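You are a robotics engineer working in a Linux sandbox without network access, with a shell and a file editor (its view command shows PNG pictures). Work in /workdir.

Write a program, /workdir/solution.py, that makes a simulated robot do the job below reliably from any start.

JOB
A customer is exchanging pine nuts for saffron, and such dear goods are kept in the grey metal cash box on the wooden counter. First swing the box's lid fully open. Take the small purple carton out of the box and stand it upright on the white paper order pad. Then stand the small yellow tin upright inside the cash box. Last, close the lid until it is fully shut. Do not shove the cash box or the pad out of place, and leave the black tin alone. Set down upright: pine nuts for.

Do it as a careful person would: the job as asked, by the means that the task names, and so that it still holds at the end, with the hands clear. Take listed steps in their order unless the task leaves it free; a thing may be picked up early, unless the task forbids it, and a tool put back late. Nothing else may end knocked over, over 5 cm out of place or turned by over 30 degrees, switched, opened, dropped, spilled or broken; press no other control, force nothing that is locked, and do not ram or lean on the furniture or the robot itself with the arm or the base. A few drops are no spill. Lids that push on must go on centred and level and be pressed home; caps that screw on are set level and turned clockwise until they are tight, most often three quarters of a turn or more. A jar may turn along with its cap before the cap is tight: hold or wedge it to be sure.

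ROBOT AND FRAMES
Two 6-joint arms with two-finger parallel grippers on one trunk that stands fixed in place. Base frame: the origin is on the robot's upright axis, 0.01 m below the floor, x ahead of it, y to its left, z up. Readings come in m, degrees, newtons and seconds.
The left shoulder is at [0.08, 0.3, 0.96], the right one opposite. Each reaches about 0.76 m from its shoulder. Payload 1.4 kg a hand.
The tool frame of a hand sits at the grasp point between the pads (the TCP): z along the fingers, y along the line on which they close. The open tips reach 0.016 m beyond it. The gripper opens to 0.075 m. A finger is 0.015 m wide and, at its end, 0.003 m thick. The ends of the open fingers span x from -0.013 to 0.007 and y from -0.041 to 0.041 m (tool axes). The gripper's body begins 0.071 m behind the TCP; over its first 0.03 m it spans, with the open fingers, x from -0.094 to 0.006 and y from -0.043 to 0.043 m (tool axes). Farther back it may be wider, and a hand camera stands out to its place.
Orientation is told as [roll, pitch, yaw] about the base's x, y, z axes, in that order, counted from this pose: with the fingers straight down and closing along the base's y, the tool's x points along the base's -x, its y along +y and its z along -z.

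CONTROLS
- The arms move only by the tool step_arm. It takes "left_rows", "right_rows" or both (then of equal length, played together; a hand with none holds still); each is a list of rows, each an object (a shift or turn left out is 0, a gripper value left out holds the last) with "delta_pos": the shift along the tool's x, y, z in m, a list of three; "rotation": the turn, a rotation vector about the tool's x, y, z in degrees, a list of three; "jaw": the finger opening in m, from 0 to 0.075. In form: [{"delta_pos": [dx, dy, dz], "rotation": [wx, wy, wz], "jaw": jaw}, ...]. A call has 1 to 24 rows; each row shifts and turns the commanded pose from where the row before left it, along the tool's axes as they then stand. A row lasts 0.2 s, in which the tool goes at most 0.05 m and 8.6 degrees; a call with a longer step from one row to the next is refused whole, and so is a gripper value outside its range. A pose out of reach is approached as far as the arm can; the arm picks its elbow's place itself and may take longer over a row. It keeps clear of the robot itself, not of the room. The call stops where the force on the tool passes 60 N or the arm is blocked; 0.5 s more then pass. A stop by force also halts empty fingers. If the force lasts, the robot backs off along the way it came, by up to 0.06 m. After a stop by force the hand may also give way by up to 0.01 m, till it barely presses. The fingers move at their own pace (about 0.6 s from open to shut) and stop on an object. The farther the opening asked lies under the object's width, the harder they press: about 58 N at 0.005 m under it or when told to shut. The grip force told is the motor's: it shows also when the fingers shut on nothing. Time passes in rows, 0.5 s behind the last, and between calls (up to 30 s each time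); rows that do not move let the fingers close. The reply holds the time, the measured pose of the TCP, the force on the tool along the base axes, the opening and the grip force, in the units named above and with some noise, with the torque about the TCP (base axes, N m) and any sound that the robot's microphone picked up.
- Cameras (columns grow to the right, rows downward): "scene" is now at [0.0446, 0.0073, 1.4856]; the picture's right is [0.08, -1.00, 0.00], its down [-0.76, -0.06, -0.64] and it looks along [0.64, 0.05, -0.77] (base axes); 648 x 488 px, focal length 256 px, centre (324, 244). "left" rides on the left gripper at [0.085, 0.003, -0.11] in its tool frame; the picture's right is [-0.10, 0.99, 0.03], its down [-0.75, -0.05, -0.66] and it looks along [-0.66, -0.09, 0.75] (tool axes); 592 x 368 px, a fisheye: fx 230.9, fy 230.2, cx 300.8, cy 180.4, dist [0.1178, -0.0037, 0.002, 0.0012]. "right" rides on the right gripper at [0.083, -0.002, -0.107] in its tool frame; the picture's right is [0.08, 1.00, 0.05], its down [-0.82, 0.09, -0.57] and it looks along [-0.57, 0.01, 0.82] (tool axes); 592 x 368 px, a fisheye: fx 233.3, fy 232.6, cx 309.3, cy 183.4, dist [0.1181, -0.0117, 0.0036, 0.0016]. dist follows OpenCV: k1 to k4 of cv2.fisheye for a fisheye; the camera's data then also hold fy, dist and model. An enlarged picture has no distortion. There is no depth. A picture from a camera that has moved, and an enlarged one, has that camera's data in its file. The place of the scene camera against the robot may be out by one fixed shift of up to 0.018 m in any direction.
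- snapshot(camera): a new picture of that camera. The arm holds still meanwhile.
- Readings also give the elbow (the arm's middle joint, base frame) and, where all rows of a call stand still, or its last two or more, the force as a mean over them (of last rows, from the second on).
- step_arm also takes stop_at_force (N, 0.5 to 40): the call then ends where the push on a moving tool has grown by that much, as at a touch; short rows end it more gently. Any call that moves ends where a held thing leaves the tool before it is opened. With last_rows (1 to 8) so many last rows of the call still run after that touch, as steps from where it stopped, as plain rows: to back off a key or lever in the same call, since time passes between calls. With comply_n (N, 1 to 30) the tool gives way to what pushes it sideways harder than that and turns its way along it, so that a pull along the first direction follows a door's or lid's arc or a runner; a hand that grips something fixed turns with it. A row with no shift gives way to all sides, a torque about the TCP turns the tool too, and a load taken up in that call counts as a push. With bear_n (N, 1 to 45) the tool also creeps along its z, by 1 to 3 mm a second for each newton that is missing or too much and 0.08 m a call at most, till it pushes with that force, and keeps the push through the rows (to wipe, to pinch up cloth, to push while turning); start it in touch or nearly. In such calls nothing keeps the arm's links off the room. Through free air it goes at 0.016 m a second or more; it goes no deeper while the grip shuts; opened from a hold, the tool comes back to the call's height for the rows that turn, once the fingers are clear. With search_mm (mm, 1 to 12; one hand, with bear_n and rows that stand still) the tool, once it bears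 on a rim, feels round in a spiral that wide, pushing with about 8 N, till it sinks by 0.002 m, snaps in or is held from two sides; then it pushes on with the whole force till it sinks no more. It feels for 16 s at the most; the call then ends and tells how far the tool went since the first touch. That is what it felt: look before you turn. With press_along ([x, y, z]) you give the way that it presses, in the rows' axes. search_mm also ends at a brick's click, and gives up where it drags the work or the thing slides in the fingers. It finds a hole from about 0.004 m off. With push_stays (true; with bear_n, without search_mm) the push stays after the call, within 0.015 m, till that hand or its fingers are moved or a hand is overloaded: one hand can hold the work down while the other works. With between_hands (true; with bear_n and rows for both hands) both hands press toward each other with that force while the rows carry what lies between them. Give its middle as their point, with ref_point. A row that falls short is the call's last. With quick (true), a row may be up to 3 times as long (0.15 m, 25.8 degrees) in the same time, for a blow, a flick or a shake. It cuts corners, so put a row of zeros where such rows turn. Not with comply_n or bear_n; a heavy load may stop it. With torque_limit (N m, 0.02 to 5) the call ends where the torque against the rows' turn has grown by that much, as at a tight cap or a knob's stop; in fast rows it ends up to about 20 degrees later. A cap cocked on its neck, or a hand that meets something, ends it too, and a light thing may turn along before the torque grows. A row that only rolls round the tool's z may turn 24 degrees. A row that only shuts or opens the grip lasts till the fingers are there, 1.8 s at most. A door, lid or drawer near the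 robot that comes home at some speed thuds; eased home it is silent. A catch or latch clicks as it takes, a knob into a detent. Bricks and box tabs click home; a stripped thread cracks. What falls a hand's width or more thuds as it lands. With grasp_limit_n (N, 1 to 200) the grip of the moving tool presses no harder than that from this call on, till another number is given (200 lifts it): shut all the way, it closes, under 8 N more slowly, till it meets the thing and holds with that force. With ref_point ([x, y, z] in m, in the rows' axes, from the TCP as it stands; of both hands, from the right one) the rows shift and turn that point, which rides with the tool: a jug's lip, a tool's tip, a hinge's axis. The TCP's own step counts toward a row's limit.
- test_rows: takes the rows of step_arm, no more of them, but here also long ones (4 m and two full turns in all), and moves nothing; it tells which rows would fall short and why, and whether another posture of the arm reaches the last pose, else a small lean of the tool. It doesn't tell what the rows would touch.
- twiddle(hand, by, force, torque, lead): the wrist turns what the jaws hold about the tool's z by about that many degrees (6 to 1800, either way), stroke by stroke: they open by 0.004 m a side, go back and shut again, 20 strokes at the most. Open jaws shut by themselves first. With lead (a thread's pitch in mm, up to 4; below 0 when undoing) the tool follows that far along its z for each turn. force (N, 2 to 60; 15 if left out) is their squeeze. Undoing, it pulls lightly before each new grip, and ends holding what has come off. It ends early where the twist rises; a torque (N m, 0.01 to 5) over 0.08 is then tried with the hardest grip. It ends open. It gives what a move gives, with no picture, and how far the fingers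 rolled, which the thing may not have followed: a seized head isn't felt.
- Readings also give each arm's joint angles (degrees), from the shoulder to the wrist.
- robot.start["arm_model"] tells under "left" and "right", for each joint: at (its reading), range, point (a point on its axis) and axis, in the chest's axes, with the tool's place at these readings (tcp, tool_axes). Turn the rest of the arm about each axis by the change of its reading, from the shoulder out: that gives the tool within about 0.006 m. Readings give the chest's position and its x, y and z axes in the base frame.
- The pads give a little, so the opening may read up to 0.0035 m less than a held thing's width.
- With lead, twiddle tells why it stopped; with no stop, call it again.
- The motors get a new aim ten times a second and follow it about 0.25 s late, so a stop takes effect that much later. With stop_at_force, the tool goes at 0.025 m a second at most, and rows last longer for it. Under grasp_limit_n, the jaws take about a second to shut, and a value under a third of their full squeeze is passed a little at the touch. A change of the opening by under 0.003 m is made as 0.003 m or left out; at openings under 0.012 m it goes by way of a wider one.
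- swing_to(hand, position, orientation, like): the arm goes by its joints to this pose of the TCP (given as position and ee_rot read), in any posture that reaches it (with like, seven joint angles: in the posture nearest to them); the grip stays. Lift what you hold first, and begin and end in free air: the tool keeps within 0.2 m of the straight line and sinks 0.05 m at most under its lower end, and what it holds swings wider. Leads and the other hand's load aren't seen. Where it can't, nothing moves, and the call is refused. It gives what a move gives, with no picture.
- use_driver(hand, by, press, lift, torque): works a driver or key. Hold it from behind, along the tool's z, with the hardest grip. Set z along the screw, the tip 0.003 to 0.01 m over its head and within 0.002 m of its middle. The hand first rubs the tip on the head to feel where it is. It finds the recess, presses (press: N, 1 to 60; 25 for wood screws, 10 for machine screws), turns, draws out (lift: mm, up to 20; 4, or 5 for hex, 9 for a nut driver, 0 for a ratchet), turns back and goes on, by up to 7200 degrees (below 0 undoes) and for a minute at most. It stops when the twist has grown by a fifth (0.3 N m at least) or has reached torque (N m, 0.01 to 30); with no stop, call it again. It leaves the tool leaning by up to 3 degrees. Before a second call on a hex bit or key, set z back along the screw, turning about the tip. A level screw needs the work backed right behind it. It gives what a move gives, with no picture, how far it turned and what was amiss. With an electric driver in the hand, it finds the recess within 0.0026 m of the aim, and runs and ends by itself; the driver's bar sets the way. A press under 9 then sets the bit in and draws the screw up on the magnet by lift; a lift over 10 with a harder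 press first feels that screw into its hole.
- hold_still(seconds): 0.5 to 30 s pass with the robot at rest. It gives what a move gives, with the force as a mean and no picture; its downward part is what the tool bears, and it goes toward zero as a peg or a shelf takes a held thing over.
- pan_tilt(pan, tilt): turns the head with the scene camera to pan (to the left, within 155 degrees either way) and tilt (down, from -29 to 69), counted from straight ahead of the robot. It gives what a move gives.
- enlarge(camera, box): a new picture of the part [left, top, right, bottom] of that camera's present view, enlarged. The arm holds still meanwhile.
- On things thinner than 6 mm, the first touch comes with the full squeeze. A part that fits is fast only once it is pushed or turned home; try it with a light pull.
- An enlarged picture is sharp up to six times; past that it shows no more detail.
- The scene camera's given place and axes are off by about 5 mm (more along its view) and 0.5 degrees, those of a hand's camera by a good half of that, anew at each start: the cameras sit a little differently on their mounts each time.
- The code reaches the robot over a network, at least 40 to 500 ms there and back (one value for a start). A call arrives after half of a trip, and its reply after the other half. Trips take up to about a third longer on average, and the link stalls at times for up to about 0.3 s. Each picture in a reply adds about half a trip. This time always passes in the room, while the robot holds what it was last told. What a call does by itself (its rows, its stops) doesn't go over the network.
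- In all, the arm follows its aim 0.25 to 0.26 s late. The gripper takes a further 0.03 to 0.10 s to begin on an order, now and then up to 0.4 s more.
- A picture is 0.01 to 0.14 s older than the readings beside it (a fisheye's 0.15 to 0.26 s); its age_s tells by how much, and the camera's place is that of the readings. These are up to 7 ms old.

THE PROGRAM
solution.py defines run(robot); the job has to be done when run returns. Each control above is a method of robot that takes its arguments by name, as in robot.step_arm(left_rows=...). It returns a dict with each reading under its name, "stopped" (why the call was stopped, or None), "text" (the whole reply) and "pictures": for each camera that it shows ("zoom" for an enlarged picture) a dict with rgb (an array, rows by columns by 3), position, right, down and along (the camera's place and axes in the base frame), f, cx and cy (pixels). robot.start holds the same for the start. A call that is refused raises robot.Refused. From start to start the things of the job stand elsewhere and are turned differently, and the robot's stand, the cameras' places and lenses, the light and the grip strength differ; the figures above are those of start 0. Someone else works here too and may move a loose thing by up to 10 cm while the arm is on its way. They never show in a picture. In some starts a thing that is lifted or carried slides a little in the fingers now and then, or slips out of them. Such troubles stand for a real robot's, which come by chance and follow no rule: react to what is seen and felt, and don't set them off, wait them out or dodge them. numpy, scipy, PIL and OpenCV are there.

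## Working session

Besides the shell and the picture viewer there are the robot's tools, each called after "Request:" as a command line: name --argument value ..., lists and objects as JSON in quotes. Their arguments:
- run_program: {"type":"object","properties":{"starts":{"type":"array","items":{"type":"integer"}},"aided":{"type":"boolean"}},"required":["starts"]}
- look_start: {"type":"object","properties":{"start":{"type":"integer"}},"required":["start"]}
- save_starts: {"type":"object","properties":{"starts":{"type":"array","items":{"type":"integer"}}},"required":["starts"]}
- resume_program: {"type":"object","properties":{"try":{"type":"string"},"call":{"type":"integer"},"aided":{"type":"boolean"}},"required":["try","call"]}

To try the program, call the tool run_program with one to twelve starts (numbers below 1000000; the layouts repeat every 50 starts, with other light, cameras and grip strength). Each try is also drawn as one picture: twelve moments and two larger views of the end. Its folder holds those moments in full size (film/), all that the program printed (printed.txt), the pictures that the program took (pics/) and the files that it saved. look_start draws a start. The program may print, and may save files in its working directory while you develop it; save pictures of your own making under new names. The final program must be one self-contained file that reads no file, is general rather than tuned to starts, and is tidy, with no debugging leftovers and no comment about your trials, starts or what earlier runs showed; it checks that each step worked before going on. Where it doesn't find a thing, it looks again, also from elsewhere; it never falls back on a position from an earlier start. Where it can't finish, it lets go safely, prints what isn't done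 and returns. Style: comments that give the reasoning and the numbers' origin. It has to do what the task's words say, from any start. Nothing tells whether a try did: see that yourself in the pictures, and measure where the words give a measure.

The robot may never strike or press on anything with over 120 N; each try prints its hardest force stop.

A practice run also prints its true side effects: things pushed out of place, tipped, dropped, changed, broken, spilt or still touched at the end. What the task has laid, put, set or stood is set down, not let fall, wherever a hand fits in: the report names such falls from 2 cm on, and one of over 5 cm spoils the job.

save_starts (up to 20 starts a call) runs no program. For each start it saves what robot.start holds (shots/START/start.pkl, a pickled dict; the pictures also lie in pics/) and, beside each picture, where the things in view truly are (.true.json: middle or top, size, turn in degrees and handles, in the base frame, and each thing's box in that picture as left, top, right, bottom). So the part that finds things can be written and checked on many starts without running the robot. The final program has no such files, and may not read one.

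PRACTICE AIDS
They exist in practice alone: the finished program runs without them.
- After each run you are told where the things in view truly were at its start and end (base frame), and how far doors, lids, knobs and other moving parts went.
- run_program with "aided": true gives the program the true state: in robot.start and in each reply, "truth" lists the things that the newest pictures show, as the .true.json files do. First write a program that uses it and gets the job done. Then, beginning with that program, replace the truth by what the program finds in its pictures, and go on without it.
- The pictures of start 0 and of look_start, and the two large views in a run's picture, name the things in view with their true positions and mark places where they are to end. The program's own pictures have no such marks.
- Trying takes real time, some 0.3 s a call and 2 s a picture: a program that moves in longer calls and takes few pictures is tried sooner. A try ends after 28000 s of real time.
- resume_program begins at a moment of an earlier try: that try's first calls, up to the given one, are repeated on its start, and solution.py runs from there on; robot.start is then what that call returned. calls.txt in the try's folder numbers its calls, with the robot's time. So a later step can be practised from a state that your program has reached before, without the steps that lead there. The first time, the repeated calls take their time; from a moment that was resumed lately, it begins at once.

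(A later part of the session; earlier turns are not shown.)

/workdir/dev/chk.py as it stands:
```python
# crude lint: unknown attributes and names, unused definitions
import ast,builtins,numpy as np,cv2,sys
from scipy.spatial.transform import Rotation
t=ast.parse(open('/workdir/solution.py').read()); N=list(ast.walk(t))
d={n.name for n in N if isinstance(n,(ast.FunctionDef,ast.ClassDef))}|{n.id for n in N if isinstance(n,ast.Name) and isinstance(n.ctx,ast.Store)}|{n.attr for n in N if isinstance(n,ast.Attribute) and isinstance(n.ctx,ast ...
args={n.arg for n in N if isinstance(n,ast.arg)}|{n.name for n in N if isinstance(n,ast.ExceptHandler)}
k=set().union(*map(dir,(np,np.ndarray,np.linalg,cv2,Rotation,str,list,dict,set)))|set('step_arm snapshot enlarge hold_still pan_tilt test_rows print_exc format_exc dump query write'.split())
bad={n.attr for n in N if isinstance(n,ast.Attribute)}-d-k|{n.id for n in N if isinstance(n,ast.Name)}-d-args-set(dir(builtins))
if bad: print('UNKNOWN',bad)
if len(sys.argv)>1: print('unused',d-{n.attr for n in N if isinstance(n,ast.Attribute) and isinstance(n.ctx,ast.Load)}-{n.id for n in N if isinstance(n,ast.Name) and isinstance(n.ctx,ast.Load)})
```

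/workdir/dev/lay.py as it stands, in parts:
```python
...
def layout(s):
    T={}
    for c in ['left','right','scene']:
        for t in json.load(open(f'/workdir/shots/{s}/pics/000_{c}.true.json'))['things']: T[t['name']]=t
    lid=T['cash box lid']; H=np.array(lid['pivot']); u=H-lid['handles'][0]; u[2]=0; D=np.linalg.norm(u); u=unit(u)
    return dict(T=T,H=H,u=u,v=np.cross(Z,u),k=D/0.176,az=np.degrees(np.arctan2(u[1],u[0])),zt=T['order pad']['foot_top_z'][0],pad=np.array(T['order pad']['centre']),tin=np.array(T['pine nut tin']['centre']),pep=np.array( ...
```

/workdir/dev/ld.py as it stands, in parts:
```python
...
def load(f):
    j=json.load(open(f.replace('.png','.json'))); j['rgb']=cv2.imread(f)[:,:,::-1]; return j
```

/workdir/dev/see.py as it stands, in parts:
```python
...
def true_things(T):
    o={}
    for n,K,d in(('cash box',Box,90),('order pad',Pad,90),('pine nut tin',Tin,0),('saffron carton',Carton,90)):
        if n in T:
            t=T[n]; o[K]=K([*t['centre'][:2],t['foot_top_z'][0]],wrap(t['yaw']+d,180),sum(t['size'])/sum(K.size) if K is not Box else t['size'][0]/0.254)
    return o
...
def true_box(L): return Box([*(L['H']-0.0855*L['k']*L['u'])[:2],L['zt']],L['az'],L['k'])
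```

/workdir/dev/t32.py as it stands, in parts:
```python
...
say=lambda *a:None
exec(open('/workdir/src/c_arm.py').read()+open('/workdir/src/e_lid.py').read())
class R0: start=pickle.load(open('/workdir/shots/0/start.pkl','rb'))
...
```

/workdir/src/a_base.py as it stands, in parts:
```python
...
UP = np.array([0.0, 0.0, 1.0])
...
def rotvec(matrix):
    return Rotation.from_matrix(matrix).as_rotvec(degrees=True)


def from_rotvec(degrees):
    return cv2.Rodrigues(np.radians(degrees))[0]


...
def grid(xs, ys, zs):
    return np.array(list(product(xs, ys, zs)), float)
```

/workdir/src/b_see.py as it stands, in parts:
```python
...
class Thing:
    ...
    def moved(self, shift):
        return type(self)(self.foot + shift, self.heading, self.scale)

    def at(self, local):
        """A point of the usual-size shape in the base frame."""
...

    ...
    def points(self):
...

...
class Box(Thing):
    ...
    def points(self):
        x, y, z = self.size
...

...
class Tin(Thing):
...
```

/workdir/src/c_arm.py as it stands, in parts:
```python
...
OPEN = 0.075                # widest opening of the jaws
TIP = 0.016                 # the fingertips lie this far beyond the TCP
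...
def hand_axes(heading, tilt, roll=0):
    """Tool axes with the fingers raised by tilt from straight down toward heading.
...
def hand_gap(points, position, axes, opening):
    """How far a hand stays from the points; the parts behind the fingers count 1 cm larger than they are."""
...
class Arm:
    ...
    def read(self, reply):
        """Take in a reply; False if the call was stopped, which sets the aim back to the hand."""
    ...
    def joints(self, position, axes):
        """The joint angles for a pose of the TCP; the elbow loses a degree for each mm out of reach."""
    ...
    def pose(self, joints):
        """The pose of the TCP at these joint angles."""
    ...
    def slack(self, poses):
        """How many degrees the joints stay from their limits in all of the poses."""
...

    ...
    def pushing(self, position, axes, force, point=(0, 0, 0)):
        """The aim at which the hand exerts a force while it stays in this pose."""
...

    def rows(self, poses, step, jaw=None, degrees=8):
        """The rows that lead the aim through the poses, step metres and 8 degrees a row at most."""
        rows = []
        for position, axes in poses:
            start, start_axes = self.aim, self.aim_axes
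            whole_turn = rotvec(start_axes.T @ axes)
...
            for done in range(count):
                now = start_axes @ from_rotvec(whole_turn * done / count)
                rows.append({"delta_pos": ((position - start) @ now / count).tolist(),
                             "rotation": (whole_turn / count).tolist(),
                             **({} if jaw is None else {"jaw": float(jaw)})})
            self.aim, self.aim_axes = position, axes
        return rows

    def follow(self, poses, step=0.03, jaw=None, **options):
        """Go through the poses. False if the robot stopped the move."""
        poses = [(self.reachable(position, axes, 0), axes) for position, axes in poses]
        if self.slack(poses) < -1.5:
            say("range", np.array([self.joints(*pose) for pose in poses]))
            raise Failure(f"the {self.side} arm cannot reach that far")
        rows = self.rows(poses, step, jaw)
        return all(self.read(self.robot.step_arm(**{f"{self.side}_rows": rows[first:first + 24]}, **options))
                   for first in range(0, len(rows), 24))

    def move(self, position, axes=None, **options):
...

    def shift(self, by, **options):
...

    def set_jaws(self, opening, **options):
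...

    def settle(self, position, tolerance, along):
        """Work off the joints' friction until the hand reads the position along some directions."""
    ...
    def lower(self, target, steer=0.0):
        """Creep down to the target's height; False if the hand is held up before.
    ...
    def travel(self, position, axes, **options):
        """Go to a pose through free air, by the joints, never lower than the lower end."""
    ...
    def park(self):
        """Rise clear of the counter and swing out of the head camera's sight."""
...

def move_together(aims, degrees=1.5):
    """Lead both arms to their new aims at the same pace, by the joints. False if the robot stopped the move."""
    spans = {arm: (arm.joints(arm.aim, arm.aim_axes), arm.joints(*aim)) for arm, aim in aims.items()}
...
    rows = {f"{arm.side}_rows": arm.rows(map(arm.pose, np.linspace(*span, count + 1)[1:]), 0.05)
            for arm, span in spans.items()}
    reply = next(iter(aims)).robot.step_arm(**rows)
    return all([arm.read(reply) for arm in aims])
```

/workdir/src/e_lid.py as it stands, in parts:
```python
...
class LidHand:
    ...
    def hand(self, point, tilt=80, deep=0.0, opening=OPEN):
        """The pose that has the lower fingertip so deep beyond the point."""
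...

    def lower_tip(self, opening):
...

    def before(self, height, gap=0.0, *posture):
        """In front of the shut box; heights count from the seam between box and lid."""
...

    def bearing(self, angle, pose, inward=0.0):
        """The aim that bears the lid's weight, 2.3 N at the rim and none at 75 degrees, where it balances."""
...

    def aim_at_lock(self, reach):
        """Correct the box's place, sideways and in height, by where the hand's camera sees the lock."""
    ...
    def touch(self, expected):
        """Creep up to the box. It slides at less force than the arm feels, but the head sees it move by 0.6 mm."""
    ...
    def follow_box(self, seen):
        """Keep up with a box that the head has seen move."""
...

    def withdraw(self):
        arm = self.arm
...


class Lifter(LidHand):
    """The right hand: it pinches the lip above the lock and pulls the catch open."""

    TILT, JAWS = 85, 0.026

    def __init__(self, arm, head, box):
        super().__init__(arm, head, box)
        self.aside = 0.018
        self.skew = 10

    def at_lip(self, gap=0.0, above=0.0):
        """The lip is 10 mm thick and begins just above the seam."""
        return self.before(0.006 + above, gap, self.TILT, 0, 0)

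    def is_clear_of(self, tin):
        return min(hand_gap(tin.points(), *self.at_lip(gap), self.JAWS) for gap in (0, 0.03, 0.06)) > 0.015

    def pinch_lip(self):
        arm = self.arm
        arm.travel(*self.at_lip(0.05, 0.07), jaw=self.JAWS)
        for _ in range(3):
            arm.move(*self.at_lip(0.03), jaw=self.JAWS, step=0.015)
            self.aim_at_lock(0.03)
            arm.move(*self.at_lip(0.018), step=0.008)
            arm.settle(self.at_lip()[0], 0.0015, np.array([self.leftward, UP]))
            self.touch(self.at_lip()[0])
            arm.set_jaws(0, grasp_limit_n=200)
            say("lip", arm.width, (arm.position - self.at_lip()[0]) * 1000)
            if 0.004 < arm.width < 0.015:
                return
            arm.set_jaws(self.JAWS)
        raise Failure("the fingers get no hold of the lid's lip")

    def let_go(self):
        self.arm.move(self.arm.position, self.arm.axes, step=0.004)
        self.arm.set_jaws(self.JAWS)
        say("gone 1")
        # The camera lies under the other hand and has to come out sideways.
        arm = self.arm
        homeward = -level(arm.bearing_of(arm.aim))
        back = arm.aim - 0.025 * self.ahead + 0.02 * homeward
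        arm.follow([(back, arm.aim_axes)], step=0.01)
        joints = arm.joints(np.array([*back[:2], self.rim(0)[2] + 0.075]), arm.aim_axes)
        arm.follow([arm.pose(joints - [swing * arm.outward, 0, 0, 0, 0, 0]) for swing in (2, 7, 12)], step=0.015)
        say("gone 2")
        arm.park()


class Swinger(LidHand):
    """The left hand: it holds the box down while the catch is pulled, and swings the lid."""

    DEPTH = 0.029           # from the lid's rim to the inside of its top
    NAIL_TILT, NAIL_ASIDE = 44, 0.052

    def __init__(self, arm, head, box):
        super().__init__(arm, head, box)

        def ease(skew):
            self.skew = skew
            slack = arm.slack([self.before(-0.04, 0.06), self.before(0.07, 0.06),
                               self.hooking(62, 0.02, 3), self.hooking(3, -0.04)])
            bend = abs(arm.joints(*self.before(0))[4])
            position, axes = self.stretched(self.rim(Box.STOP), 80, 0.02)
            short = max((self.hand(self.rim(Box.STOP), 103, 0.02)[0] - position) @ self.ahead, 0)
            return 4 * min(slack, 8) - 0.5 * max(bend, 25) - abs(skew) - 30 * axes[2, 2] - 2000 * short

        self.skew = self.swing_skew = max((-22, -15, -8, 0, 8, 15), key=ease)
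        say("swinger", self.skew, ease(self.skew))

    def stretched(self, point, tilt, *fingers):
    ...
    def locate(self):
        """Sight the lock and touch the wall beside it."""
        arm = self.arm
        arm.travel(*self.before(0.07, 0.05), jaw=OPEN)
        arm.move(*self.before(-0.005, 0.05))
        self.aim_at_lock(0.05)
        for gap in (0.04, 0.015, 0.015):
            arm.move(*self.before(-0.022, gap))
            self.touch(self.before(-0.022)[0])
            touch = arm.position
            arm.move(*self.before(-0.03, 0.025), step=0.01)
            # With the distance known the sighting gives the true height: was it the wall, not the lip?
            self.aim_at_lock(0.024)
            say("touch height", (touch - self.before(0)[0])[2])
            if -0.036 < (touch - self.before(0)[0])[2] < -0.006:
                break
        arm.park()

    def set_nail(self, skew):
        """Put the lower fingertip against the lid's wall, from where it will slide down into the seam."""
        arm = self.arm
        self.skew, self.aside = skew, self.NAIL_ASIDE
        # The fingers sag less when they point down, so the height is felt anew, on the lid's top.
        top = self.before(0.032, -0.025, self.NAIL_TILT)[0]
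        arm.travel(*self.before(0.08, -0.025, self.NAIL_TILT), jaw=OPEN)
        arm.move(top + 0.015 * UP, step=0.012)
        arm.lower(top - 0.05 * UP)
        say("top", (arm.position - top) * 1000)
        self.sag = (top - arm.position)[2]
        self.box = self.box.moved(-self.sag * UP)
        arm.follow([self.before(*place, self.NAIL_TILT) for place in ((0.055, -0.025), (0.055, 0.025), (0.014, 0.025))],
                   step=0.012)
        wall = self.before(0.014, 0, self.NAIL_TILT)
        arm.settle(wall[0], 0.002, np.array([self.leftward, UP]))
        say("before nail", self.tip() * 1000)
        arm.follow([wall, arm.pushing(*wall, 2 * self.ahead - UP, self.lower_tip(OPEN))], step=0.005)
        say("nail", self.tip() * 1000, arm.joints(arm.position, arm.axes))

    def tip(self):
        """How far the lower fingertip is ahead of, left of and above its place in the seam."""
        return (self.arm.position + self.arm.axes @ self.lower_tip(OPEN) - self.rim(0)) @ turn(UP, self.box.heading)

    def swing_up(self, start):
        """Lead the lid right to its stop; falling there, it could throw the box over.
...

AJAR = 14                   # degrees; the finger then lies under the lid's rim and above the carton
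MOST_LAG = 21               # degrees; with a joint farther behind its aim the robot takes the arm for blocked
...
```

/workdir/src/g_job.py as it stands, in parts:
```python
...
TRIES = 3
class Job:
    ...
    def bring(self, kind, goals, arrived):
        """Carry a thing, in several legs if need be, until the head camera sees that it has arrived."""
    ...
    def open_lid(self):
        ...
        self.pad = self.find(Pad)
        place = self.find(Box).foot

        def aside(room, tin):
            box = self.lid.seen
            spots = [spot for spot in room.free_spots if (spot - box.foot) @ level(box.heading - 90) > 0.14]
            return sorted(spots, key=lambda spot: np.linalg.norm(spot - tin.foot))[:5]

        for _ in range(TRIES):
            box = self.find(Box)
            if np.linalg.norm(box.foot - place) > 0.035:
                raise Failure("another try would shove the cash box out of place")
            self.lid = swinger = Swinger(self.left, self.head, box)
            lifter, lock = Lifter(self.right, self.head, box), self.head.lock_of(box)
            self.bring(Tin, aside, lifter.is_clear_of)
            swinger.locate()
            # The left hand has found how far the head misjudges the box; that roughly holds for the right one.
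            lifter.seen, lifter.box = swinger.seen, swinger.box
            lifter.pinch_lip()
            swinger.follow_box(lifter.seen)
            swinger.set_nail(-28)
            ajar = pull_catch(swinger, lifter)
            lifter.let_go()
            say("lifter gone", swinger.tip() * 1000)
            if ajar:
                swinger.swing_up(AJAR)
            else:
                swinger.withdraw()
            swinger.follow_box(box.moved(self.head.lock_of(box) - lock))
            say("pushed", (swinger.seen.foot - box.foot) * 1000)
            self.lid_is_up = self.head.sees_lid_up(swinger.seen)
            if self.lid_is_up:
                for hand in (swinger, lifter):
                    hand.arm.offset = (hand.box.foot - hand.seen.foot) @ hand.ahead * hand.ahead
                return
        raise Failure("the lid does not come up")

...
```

```bash
cd /workdir && sed -n '/#5[0-9] /,/#81 /p' runs/084_start59/log.txt | cut -c1-150 | head; python - <<'E'
p='src/e_lid.py'; s=open(p).read()
a=s.index("class Lifter"); b=s.index("class Swinger")
s=s[:a]+'''class Lifter(LidHand):
    """The right hand: it pinches the lip above the lock, near its left end, to pull the catch open."""

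    TILT, JAWS, ASIDE = 85, 0.032, 0.016

    def at_lip(self, gap=0.0, above=0.0):
        """The lip is 10 mm thick and begins just above the seam."""
        self.aside = self.ASIDE
        return self.before(0.006 + above, gap, self.TILT, 0, 0)

    def is_clear_of(self, tin):
        return min(hand_gap(tin.points(), *self.at_lip(gap), self.JAWS) for gap in (0, 0.025, 0.05)) > 0.015

    def waiting(self):
        """A pose between the lip and the arm's park: drawn in, but with the wrist already bent."""
        arm = self.arm
        there, home = arm.joints(*self.at_lip(0.04, 0.08)), arm.joints(arm.home[:3], hand_axes(*arm.home[3:]))
        return arm.pose(there + (home - there) * [0.5, 1, 1, 0.4, 0, 0])

    def pinch_lip(self):
        arm = self.arm
        arm.travel(*self.waiting(), jaw=self.JAWS, step=0.045)
        arm.travel(*self.at_lip(0.04, 0.08))
        for _ in range(3):
            arm.move(*self.at_lip(0.03), step=0.015)
            self.aim_at_lock(0.03)
            arm.move(*self.at_lip(0.018), step=0.008)
            arm.settle(self.at_lip()[0], 0.0015, np.array([self.leftward, UP]))
            self.touch(self.at_lip()[0])
            arm.set_jaws(0, grasp_limit_n=200)
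            say("lip", arm.width, (arm.position - self.at_lip()[0]) * 1000)
            if 0.004 < arm.width < 0.015:
                return True
            arm.set_jaws(self.JAWS)
        return False

    def let_go(self):
        """The camera lies under the other hand and has to come out sideways."""
        arm = self.arm
        arm.move(arm.position, arm.axes, step=0.004)
        arm.set_jaws(self.JAWS)
        say("gone 1")
        arm.shift(-0.04 * arm.aim_axes[:, 2], step=0.01)
        arm.shift((self.at_lip(0, 0.07)[0] - arm.aim) * UP - 0.02 * self.leftward, step=0.015)
        say("gone 2")
        arm.travel(*self.waiting())
        arm.park()


'''+s[b:]
a=s.index("AJAR = 14")
s=s[:a]+'''class Catch:
    """Both hands' work on the catch.

    The catch holds up to three times the box's weight, and the shut lid covers
    all that the box could be held down by, save the top of its wall in the
    1.5 mm seam. So the left hand hooks a fingertip in there like a nail while
    the right one tugs at the lip. The left upper finger stops the lid's jump.
    """

    AJAR = 15               # degrees; the finger then lies under the lid's rim and above the carton
    REST = (7, 12)          # N up at the lip and down in the seam between tugs; 7 N keep a freed lid ajar
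    TUGS = range(12, 49, 4)     # N; catches take up to about 42 N

    def __init__(self, swinger, lifter):
        self.swinger, self.lifter = swinger, lifter
        self.left, self.right = swinger.arm, lifter.arm
        self.nail = self.lip = None

    def strain(self, lift, down):
        """The aims for these forces. A push keeps the nail in the seam; the pinch and the counter's friction bear it."""
        push = (4.5 + 0.2 * down) * self.swinger.ahead
        return {self.left: self.left.pushing(*self.nail, push - down * UP, self.swinger.lower_tip(OPEN)),
                self.right: self.right.pushing(*self.lip, lift * UP - 0.7 * push, (0, 0, TIP))}

    def tug(self, lift):
        """The aims on the way up to a tug, 8 N apart; the box's own weight takes 4 N of it."""
        levels = np.linspace(self.REST, (lift, max(lift - 4, self.REST[1])), 2 + (lift - 8) // 8)
        return [self.strain(*forces) for forces in levels]

    def spread(self, least):
        """Turn the hands apart until their aims can pass each other: in a tug these lie 0.3 m above and below them."""
        swinger, lifter = self.swinger, self.lifter
        for lifter.skew in range(least, 41, 4):
            swinger.nail_skew = -22 - lifter.skew / 2
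            # The arms' readings disagree by a centimetre, which has to be spare.
            self.nail, self.lip = swinger.at_seam(0, 0.005, -0.01), lifter.at_lip()
            way = [{self.left: swinger.at_seam(0.08), self.right: lifter.at_lip(0.03)}, self.strain(0, 0),
                   *self.tug(self.TUGS[-1])]
            if self.right.slack([lifter.at_lip(0.04, 0.08), lifter.at_lip(0.04), self.lip]) > 6 and can_pass(way):
                break
        say("spread", lifter.skew, swinger.nail_skew)

    def seat_nail(self):
        """Slide the fingertip down the lid's wall, slowly, or it would skip the seam. True if it stays there."""
        swinger, left = self.swinger, self.left
        axes, self.lip = left.axes, (self.right.position, self.right.axes)
        for down in (2, 3, 4, 5, 6, 7, 9, 12):
            self.nail = left.position - swinger.tip()[1] * swinger.leftward, axes
            move_together(self.strain(2, down), 0.25)
            say("seat", down, swinger.tip() * 1000)
        if -0.014 < swinger.tip()[2] < 0.008:
            return True
        self.relax()
        return False

    def relax(self):
        move_together({self.left: self.nail, self.right: self.lip})

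    def pull(self):
        """Tug harder and harder; a lasting pull the robot would take for a blocked arm. True once the lid is ajar."""
        for lift in self.TUGS:
            aims = self.tug(lift)
            done = can_pass(aims) and play([*aims[1:], *aims[::-1]], quick=True)
            say("pull", lift, done, self.swinger.tip() * 1000, (self.right.position - self.lip[0]) * 1000, self.right.width)
            if not done or self.right.width < 0.004:
                break
            if self.right.position[2] > self.lip[0][2] + 0.012:
                return True
        self.relax()
        return False

    def hand_over(self):
        """Ease both hands off together and bring the nail's finger up under the lid."""
        swinger, lifter, (position, axes) = self.swinger, self.lifter, self.lip
        rim = swinger.rim(self.AJAR)
        move_together({self.left: swinger.hand(rim - 0.008 * UP, swinger.NAIL_TILT, 0.024),
                       self.right: self.right.pushing(position + rim - swinger.rim(0), axes, 3.5 * UP)})
        say("relaxed", swinger.tip() * 1000, (self.right.position - position) * 1000, self.right.width)
        self.left.move(*swinger.bearing(self.AJAR, swinger.hand(rim, 55, 0.026), 1), step=0.005)
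        say("propped", swinger.tip() * 1000, (self.right.position - position) * 1000, self.right.width)

    def open(self):
        """True if the lid ends lying on the left hand's lower finger."""
        swinger, lifter = self.swinger, self.lifter
        swinger.locate()
        # The left hand has found how far the head misjudges the box; that roughly holds for the right one.
        lifter.seen, lifter.box = swinger.seen, swinger.box
        ajar = False
        if lifter.pinch_lip():
            swinger.follow_box(lifter.seen)
            swinger.feel_top()
            for aside in (0, 0.005, 0.01):
                swinger.set_nail(aside)
                if self.seat_nail():
                    ajar = self.pull()
                    break
        if ajar:
            self.hand_over()
        lifter.let_go()
        say("lifter gone", swinger.tip() * 1000)
        return ajar


'''
a=s.index("    def set_nail"); b=s.index("    def tip(self)")
s=s[:a]+'''    def at_seam(self, height, gap=0.0, aside=0.0):
        """The nail's pose: fingers steep, a finger's width beyond the end of the lip."""
        self.skew, self.aside = self.nail_skew, 0.052 + aside
        return self.before(height, gap, self.NAIL_TILT)

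    def feel_top(self):
        """The fingers sag less when they point down, so the height is felt anew, on the lid's top."""
        arm, top = self.arm, self.at_seam(0.032, -0.025)[0]
        arm.travel(*self.at_seam(0.09, -0.025), jaw=OPEN)
        arm.move(top + 0.015 * UP, step=0.012)
        arm.lower(top - 0.05 * UP)
        say("top", (arm.position - top) * 1000)
        self.sag = (top - arm.position)[2]
        self.box = self.box.moved(-self.sag * UP)
        arm.follow([self.at_seam(0.055, gap) for gap in (-0.025, 0.025)], step=0.012)

    def set_nail(self, aside):
        """Put the lower fingertip against the lid's wall, from where it can slide down into the seam."""
        arm, wall = self.arm, self.at_seam(0.012, 0, aside)
        arm.move(wall[0] - 0.025 * self.ahead, wall[1], step=0.012)
        arm.settle(wall[0], 0.002, np.array([self.leftward, UP]))
        arm.follow([wall, arm.pushing(*wall, 2 * self.ahead - UP, self.lower_tip(OPEN))], step=0.005)
        say("nail", self.tip() * 1000, arm.joints(arm.position, arm.axes))

'''+s[b:]
s=s.replace("NAIL_TILT, NAIL_ASIDE = 44, 0.052","NAIL_TILT = 43")
s=s.replace('''        say("swinger", self.skew, ease(self.skew))
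''','''        self.nail_skew = self.sag = 0
''')
s=s.replace('''        """Sight the lock and touch the wall beside it."""
        arm = self.arm
''','''        """Sight the lock and touch the wall beside it."""
        arm, self.skew, self.aside = self.arm, self.swing_skew, 0
''')
open(p,'w').write(s)

p='src/c_arm.py'; s=open(p).read()
a=s.index("def move_together")
s=s[:a]+'''def both_rows(aims):
    """One row a hand for each entry of aims, which gives both arms a pose."""
    return {f"{arm.side}_rows": arm.rows([aim[arm] for aim in aims], np.inf, np.inf) for arm in aims[0]}


def can_pass(aims):
    """Whether the robot lets both arms' aims go this way; it keeps them clear of each other."""
    return "short" not in next(iter(aims[0])).robot.test_rows(**both_rows(aims))["text"]


def play(aims, **options):
    """Move both arms through the aims. False if the robot stopped the move."""
    reply = next(iter(aims[0])).robot.step_arm(**both_rows(aims), **options)
    for arm, (arm.aim, arm.aim_axes) in aims[-1].items():
        arm.read(reply)
    return not reply["stopped"]


def move_together(aim, degrees=1.5):
    """Lead both arms to a new aim at the same pace, with so many degrees a row for the fastest joint."""
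    spans = {arm: (arm.joints(arm.aim, arm.aim_axes), arm.joints(*pose)) for arm, pose in aim.items()}
    count = min(int(max(abs(end - start).max() for start, end in spans.values()) / degrees) + 1, 24)
    return play([{arm: arm.pose(start + (end - start) * (done + 1) / count) for arm, (start, end) in spans.items()}
                 for done in range(count)])


'''
a=s.index("    def rows(self"); b=s.index("    def follow(self")
s=s[:a]+'''    def rows(self, poses, step, degrees, jaw=None):
        """The rows that lead the aim through the poses, step metres and so many degrees a row at most."""
        rows = []
        for (start, start_axes), (position, axes) in zip([(self.aim, self.aim_axes), *poses], poses):
            whole_turn = rotvec(start_axes.T @ axes)
            count = int(max(np.linalg.norm(position - start) / step, np.linalg.norm(whole_turn) / degrees)) + 1
            for done in range(count):
                now = start_axes @ from_rotvec(whole_turn * done / count)
                rows.append({"delta_pos": ((position - start) @ now / count).tolist(),
                             "rotation": (whole_turn / count).tolist(),
                             **({} if jaw is None else {"jaw": float(jaw)})})
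        return rows

'''+s[b:]
s=s.replace('''        rows = self.rows(poses, step, jaw)
''','''        rows = self.rows(poses, step, 8, jaw)
        self.aim, self.aim_axes = poses[-1]
''')
open(p,'w').write(s)

p='src/g_job.py'; s=open(p).read()
a=s.index("            self.bring(Tin, aside"); b=s.index("            swinger.follow_box(box.moved")
s=s[:a]+'''            catch = Catch(swinger, lifter)
            catch.spread(6 + 6 * attempt)
            self.bring(Tin, aside, lifter.is_clear_of)
            if catch.open():
                swinger.swing_up(Catch.AJAR)
            else:
                swinger.withdraw()
'''+s[b:]
s=s.replace("for _ in range(TRIES)","for attempt in range(TRIES)")
open(p,'w').write(s)
E
cat > dev/t33.py <<'E'
from see import *
say=lambda *a:None
exec(open('/workdir/src/c_arm.py').read()+open('/workdir/src/e_lid.py').read())
class R0: start=pickle.load(open('/workdir/shots/0/start.pkl','rb'))
class Dry(Arm):
    def follow(s,poses,step=0.03,jaw=None,**o):
        for p,a in poses:
            w=rotvec(s.aim_axes.T@a); n=int(np.linalg.norm(p-s.aim)/0.015+np.linalg.norm(w)/8)+1
            s.tr+=[(s.aim+(p-s.aim)*k/n,s.aim_axes@from_rotvec(w*k/n)) for k in range(1,n+1)]; s.aim,s.aim_axes=s.position,s.axes=p,a
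        return True
def cloud(p,a,w):
    L=[(x,sg*(w/2+y),z) for sg in(1,-1) for x,y,z in((0,0,.016),(0,.017,-.024),(-.04,.017,-.024),(.005,.035,-.064),(-.04,.035,-.064),(-.085,.035,-.064))]+[(x,0,-.12) for x in(0,.03,.06,.1)]+[(-.044+.03*np.cos(t),.03*np.sin(t),z) for t in np.arange(0,6.2,1) for z in(-.11,-.15,-.19)]
    return p+np.array(L)@a.T
L,R=Dry(R0,'left'),Dry(R0,'right'); W=[]
for s in range(50):
    ly=layout(s); box=true_box(ly); a,b=Swinger(L,None,box),Lifter(R,None,box); T=ly['T']; tin=true_things(T).get(Tin)
    for b.skew in range(6,41,4):
        if R.slack([b.at_lip(0.04,0.08),b.at_lip(0.04),b.at_lip()])>6: break
    b.skew+=4; a.nail_skew=-22-b.skew/2
    P={'box':np.vstack([box.at(grid(np.linspace(-.085,.085,8),np.linspace(-.125,.125,12),(0.087,0.11)))]),'A':cloud(*a.at_seam(0.0),OPEN)}
    P['tins']=np.vstack([Tin(np.array(T[n]['centre'])-0.03*UP).points() for n in('pepper tin','pine nut tin') if n in T])
    P['pep']=Tin(np.array(T['pepper tin']['centre'])-0.03*UP).points() if 'pepper tin' in T else np.ones((1,3))*9
    k=[t['centre'] for n,t in T.items() if 'key' in n]; P['reg']=np.array(k)+[-0.03,0.04,0] if k else np.ones((1,3))*9
    R.tr=[]; R.aim,R.aim_axes=R.position,R.axes=b.at_lip(); b.let_go(); tr=R.tr[8:]
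    g={n:min(hand_gap(p,*q,b.JAWS) for q in (R.tr if n=='pep' else tr))*1000 for n,p in P.items()}
    L.tr=[]; L.aim,L.aim_axes=L.position,L.axes=L.home[:3],hand_axes(*L.home[3:]); L.travel(*a.at_seam(0.09,-0.025))
    W.append([s,b.skew,R.slack(R.tr),*g.values(),b.waiting()[0][2]*100,tin is None or b.is_clear_of(tin),L.slack(L.tr+[a.at_seam(0),a.at_seam(0.055,0.025)]),1000*min(hand_gap(np.vstack([cloud(*b.at_lip(),0.01),P['box'][::2]]),*q,OPEN) for q in L.tr)])
W=np.array(W,float); print('s skew slack box A tins pep reg z clear Lslack Lgap'); print(W.min(0).round(),W.max(0).round(),W[:,9].sum())
for c in (2,3,4,5,6,7,10,11): print(c,[(int(w[0]),int(w[c])) for w in W[np.argsort(W[:,c])[:5]]])
E
cd dev; python t33.py
```

```text
#52 see lock [0.479 0.003 0.939] -10.76 1.049 score 0.5762 || lid -0.0 box 1,-1 y0 t0
#52 lock shift [ 0.   0.  -3.3] 0.5762 || lid -0.0 box 1,-1 y0 t0
#52 touch height -0.01812 || lid -0.0 box 1,-1 y0 t0
#59 see lock [0.48  0.005 0.938] -10.76 1.049 score 0.5265 || lid -0.0 box 1,-1 y0 t0
#59 lock shift [ 0.311  1.637 -1.667] 0.5265 || lid -0.0 box 1,-1 y0 t0
#79 touched 1.6 [-4.   6.4  8.4] || lid -0.0 box 5,0 y-1 t0 carton [0.555, -0.007, 0.94] t0 y77
#80 lip 0 [0.5 5.9 2. ] || lid -0.0 box 5,0 y-1 t0 carton [0.556, -0.007, 0.94] t0 y77
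#84 see lock [0.477 0.016 0.936] -10.76 1.049 score 0.5558 || lid -0.0 box 6,0 y-1 t0
#84 lock shift [ 1.9  9.8 -1.7] 0.5558 || lid -0.0 box 6,0 y-1 t0
#110 touched 1.4 [11.2  2.7  7.6] || lid -0.0 box 8,1 y-2 t0 carton [0.559, -0.006, 0.94] t0 y76
s skew slack box A tins pep reg z clear Lslack Lgap
[  0.  10.   9.  19.  -9.  12. 103. 113. 135.   0.  -7.  39.] [  49.   18.   10.   28.    8.  136.  182. 9311.  142.    1.   11.   43.] 39.0
2 [(27, 9), (0, 9), (3, 9), (2, 9), (5, 9)]
3 [(2, 18), (30, 19), (47, 20), (9, 20), (45, 20)]
4 [(0, -9), (41, -9), (30, -8), (40, -8), (45, -7)]
5 [(33, 12), (22, 13), (47, 15), (19, 17), (27, 17)]
6 [(33, 103), (8, 109), (37, 110), (6, 110), (27, 110)]
7 [(47, 112), (35, 124), (6, 125), (38, 129), (10, 132)]
10 [(44, -6), (6, 3), (47, 6), (38, 7), (33, 7)]
11 [(14, 38), (29, 38), (9, 39), (2, 39), (10, 39)]
```

```bash
cd /workdir && ls && wc -l src/*.py && cat dev/build.sh && cat src/a_base.py
```

```text
dev
old
pics
runs
shots
solution.py
src
start0
   57 src/a_base.py
  317 src/b_see.py
  231 src/c_arm.py
   51 src/d_head.py
  378 src/e_lid.py
  227 src/f_carry.py
  100 src/g_job.py
 1361 total
cd /workdir; cat src/[a-z]_*.py $1 dev/dbg.py > solution.py; python dev/chk.py
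from collections import namedtuple
from itertools import product

import cv2
import numpy as np
from scipy.ndimage import gaussian_filter1d, map_coordinates
from scipy.optimize import least_squares
from scipy.spatial.transform import Rotation

UP = np.array([0.0, 0.0, 1.0])
COUNTER = 0.90              # a shop counter's usual height; each hand corrects it by sight and touch


class Failure(Exception):
    """A step that cannot be finished."""


# ---------------------------------------------------------------- geometry

def unit(vector):
    vector = np.asarray(vector, float)
    return vector / np.linalg.norm(vector)


def rotvec(matrix):
    return Rotation.from_matrix(matrix).as_rotvec(degrees=True)


def from_rotvec(degrees):
    return cv2.Rodrigues(np.radians(degrees))[0]


def turn(axis, degrees):
    return from_rotvec(unit(axis) * degrees)


def level(heading):
    """The level unit vector with this heading (degrees left of straight ahead)."""
    return np.array([np.cos(np.radians(heading)), np.sin(np.radians(heading)), 0])


def heading_of(vector):
    return np.degrees(np.arctan2(vector[1], vector[0]))


def wrap(degrees, period=360):
    return (degrees + period / 2) % period - period / 2


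def ramp(values, zero, one):
    return np.clip((values - zero) / (one - zero), 0, 1)


def grid(xs, ys, zs):
    return np.array(list(product(xs, ys, zs)), float)
```

```bash
cd /workdir && cat src/c_arm.py
```

```text
# ---------------------------------------------------------------- arms

OPEN = 0.075                # widest opening of the jaws
TIP = 0.016                 # the fingertips lie this far beyond the TCP
HAND_DOWN = np.diag([-1.0, 1.0, -1.0])


def hand_axes(heading, tilt, roll=0):
    """Tool axes with the fingers raised by tilt from straight down toward heading.

    With no roll the jaws close level and the camera hangs under the hand; with
    a roll of 90 degrees either way one finger lies above the other.
    """
    return turn(UP, heading) @ turn([0, 1, 0], -tilt) @ HAND_DOWN @ turn(UP, roll)


def hand_gap(points, position, axes, opening):
    """How far a hand stays from the points; the parts behind the fingers count 1 cm larger than they are."""
    local = (points - position) @ axes
    x, y, back = local[:, 0], abs(local[:, 1]), -local[:, 2]
    half_width = np.interp(back, (-TIP, 0.02, 0.07, 0.11, 0.14), (0.003, 0.011, 0.035, 0.035, 0.02)) + opening / 2
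    bulge = np.interp(back, (-TIP, 0.02, 0.06), (0.013, 0.035, 0.104))
    body = np.max([-TIP - back, back - 0.28, y - half_width, x - 0.007, -x - bulge], axis=0)
    camera = np.linalg.norm([x - np.clip(x, 0, 0.085), y, back - 0.115], axis=0) - 0.03
    return min(body.min(), camera.min())


class Arm:
    """One arm: its kinematics, the pose it was told (aim) and the pose it reads."""

    # Lengths and joint ranges as robot.start["arm_model"] gives them. The elbow
    # is straight at 13.75 degrees and is kept 5 degrees short of that.
    SHOULDER, UPPER, FORE, WRIST, KINK = 0.02, 0.264, 0.2522, 0.074, 13.75
    TOOL = np.array([0.044, 0.0, 0.1663])
    LOWEST = np.array([-100, -60, 19, -88, -88, -118])
    HIGHEST = np.array([100, 100, 175, 88, 88, 118])
    # N m per radian: the motors' torque against the joints' lag behind the aim.
    STIFFNESS = np.array([80, 80, 80, 10, 10, 10])

    def __init__(self, robot, side):
        self.robot, self.side = robot, side
        self.outward = 1 if side == "left" else -1
        self.base = np.array([0.06, 0.3 * self.outward, 0.96])
        self.home = np.array([*(self.base + [0.22, 0.13 * self.outward, 0.16]), 30 * self.outward, 30])
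        self.heard = ""
        # Where this arm finds things, less where the head camera sees them.
        self.offset = self.doubted_offset = np.zeros(3)
        self.read(robot.start)
        self.aim, self.aim_axes = self.position, self.axes

    def read(self, reply):
        """Take in a reply; False if the call was stopped, which sets the aim back to the hand."""
        self.position = np.array(reply[f"{self.side}_position"])
        self.axes = Rotation.from_euler("xyz", reply[f"{self.side}_ee_rot"], degrees=True).as_matrix() @ HAND_DOWN
        self.width = reply[f"{self.side}_width"]
        self.heard += "".join(line for line in reply["text"].splitlines() if line.startswith("heard"))
        if reply.get("stopped"):
            self.aim, self.aim_axes = self.position, self.axes
        return not reply.get("stopped")

    def joints(self, position, axes):
        """The joint angles for a pose of the TCP; the elbow loses a degree for each mm out of reach."""
        wrist = position - axes @ self.TOOL - self.base
        out, across = level(heading_of(wrist)), level(heading_of(wrist) + 90)
        thumb, fingers = axes[:, 0], axes[:, 2]
        link = unit(fingers - (fingers @ across) * across)
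        square = np.cross(across, link)
        far, high = (wrist - self.WRIST * link) @ out - self.SHOULDER, wrist[2] - self.WRIST * link[2]
        stretch = (far ** 2 + high ** 2 - self.UPPER ** 2 - self.FORE ** 2) / (2 * self.UPPER * self.FORE)
        bend = np.arccos(max(stretch, -1)) if stretch < 1 else 2.25 * (1 - stretch)
        shoulder = heading_of((high, far)) - heading_of((self.UPPER + self.FORE * np.cos(bend),
                                                         self.FORE * np.sin(bend)))
        elbow = np.degrees(bend) + self.KINK
        return np.array([heading_of(wrist), shoulder, elbow,
                         heading_of((link[2], link @ out)) % 360 - shoulder - elbow,
                         np.degrees(np.arcsin(fingers @ across)),
                         heading_of((square @ thumb, np.cross(square, thumb) @ fingers))])

    def pose(self, joints):
        """The pose of the TCP at these joint angles."""
        out, across = level(joints[0]), level(joints[0] + 90)
        upper, fore, link = (turn(across, angle) @ UP for angle in np.cumsum(joints[1:4]) - [0, self.KINK, 0])
        square = np.cross(across, link)
        fingers = turn(square, -joints[4]) @ link
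        thumb = turn(fingers, joints[5]) @ square
        axes = np.column_stack([thumb, np.cross(fingers, thumb), fingers])
        wrist = self.base + self.SHOULDER * out + self.UPPER * upper + self.FORE * fore + self.WRIST * link
        return wrist + axes @ self.TOOL, axes

    def bearing_of(self, point):
        return heading_of(point - self.base)

    def slack(self, poses):
        """How many degrees the joints stay from their limits in all of the poses."""
        joints = np.array([self.joints(*pose) for pose in poses])
        return np.minimum(joints - self.LOWEST, self.HIGHEST - joints).min()

    def lag(self, position, axes, force, point=(0, 0, 0)):
        """By how many degrees the soft joints give way when a point of the hand exerts a force."""
        joints = self.joints(position, axes)
        places = [origin + turned @ point for origin, turned in map(self.pose, [joints, *(joints + 0.01 * np.eye(6))])]
        return np.degrees((np.array(places[1:]) - places[0]) @ force / np.radians(0.01) / self.STIFFNESS)

    def pushing(self, position, axes, force, point=(0, 0, 0)):
        """The aim at which the hand exerts a force while it stays in this pose."""
        joints = self.joints(position, axes) + self.lag(position, axes, force, point)
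        return self.pose(np.clip(joints, self.LOWEST, self.HIGHEST))

    def rows(self, poses, step, degrees, jaw=None):
        """The rows that lead the aim through the poses, step metres and so many degrees a row at most."""
        rows = []
        for (start, start_axes), (position, axes) in zip([(self.aim, self.aim_axes), *poses], poses):
            whole_turn = rotvec(start_axes.T @ axes)
            count = int(max(np.linalg.norm(position - start) / step, np.linalg.norm(whole_turn) / degrees)) + 1
            for done in range(count):
                now = start_axes @ from_rotvec(whole_turn * done / count)
                rows.append({"delta_pos": ((position - start) @ now / count).tolist(),
                             "rotation": (whole_turn / count).tolist(),
                             **({} if jaw is None else {"jaw": float(jaw)})})
        return rows

    def follow(self, poses, step=0.03, jaw=None, **options):
        """Go through the poses. False if the robot stopped the move."""
        poses = [(self.reachable(position, axes, 0), axes) for position, axes in poses]
        if self.slack(poses) < -1.5:
            say("range", np.array([self.joints(*pose) for pose in poses]))
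            raise Failure(f"the {self.side} arm cannot reach that far")
        rows = self.rows(poses, step, 8, jaw)
        self.aim, self.aim_axes = poses[-1]
        return all(self.read(self.robot.step_arm(**{f"{self.side}_rows": rows[first:first + 24]}, **options))
                   for first in range(0, len(rows), 24))

    def move(self, position, axes=None, **options):
        return self.follow([(position, self.aim_axes if axes is None else axes)], **options)

    def shift(self, by, **options):
        return self.move(self.aim + by, **options)

    def set_jaws(self, opening, **options):
        return self.move(self.aim, jaw=opening, **options)

    def settle(self, position, tolerance, along):
        """Work off the joints' friction until the hand reads the position along some directions."""
        for _ in range(10):
            miss = along.T @ along @ (position - self.position)
            distance = np.linalg.norm(miss)
            if distance < tolerance or (self.aim - self.position) @ miss > 0.016 * distance:
                break
            self.shift(unit(miss) * np.clip(distance, 1.8 * tolerance, 0.006))

    def reachable(self, position, axes, spare=2):
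        """The position, drawn toward the shoulder until the elbow has some degrees to spare."""
        while self.joints(position, axes)[2] < self.LOWEST[2] + spare:
            position = position - 0.001 * level(self.bearing_of(position))
        return position

    def lower(self, target, steer=0.0):
        """Creep down to the target's height; False if the hand is held up before.

        The force reading drowns in the joints' friction, but the position is
        steady to 0.1 mm: at a touch the hand stays behind its aim, and 8 mm of
        that press with 1 to 2 N.
        """
        top, lags = self.position[2], [self.position[2] - self.aim[2]]
        while self.position[2] > target[2] + 0.002:
            step = np.clip(steer * (target - self.position), -0.004, 0.004) * [1, 1, 0] - 0.004 * UP
            stuck = self.position[2] > top - 0.003 and self.aim[2] > top - 0.008
            moved = self.move(self.reachable(self.aim + step, self.aim_axes))
            # At first the joints stick, until the aim leads by some mm.
            lags = [*([] if stuck else lags), self.position[2] - self.aim[2]]
            if not moved or lags[-1] - min(lags[-6:]) > 0.012:
                say("held up", np.array(lags) * 1000)
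                return False
        say("lowered", np.array(lags) * 1000)
        return True

    def travel(self, position, axes, **options):
        """Go to a pose through free air, by the joints, never lower than the lower end."""
        start, end = self.joints(self.aim, self.aim_axes), self.joints(position, axes)
        floor = min(self.aim[2], position[2])
        poses = [self.pose(joints) for joints in np.linspace(start, end, int(abs(end - start).max() / 6) + 2)[1:]]
        done = self.follow([(np.maximum(point, [-9, -9, floor]), turned) for point, turned in poses], **options)
        # Friction accounts for 1 cm at most. Beyond that the robot has cut the move short and
        # taken the pose it reached as its aim.
        if np.linalg.norm(self.aim - self.position) > 0.02:
            self.aim, self.aim_axes = self.position, self.axes
            return False
        return done

    def park(self):
        """Rise clear of the counter and swing out of the head camera's sight."""
        position = self.home[:3]
        if self.aim[2] < position[2] - 0.06:
            heading = heading_of(self.aim - self.base)
            risen = self.aim - 0.02 * level(heading) + (position[2] - 0.04 - self.aim[2]) * UP
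            # High up the wrist cannot keep the fingers pointing down.
            self.move(risen, self.aim_axes if self.slack([(risen, self.aim_axes)]) > 0 else hand_axes(heading, 30))
        self.travel(position, hand_axes(*self.home[3:]), step=0.045)

    def look(self):
        # A hand camera's picture is up to 0.26 s older than its pose: let the arm come to rest.
        self.read(self.robot.hold_still(seconds=0.5))
        return View(self.robot.snapshot(camera=self.side)["pictures"][self.side])


def both_rows(aims):
    """One row a hand for each entry of aims, which gives both arms a pose."""
    return {f"{arm.side}_rows": arm.rows([aim[arm] for aim in aims], np.inf, np.inf) for arm in aims[0]}


def can_pass(aims):
    """Whether the robot lets both arms' aims go this way; it keeps them clear of each other."""
    return "short" not in next(iter(aims[0])).robot.test_rows(**both_rows(aims))["text"]


def play(aims, **options):
    """Move both arms through the aims. False if the robot stopped the move."""
    reply = next(iter(aims[0])).robot.step_arm(**both_rows(aims), **options)
    for arm, (arm.aim, arm.aim_axes) in aims[-1].items():
        arm.read(reply)
    return not reply["stopped"]


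def move_together(aim, degrees=1.5):
    """Lead both arms to a new aim at the same pace, with so many degrees a row for the fastest joint."""
    spans = {arm: (arm.joints(arm.aim, arm.aim_axes), arm.joints(*pose)) for arm, pose in aim.items()}
    count = min(int(max(abs(end - start).max() for start, end in spans.values()) / degrees) + 1, 24)
    return play([{arm: arm.pose(start + (end - start) * (done + 1) / count) for arm, (start, end) in spans.items()}
                 for done in range(count)])
```

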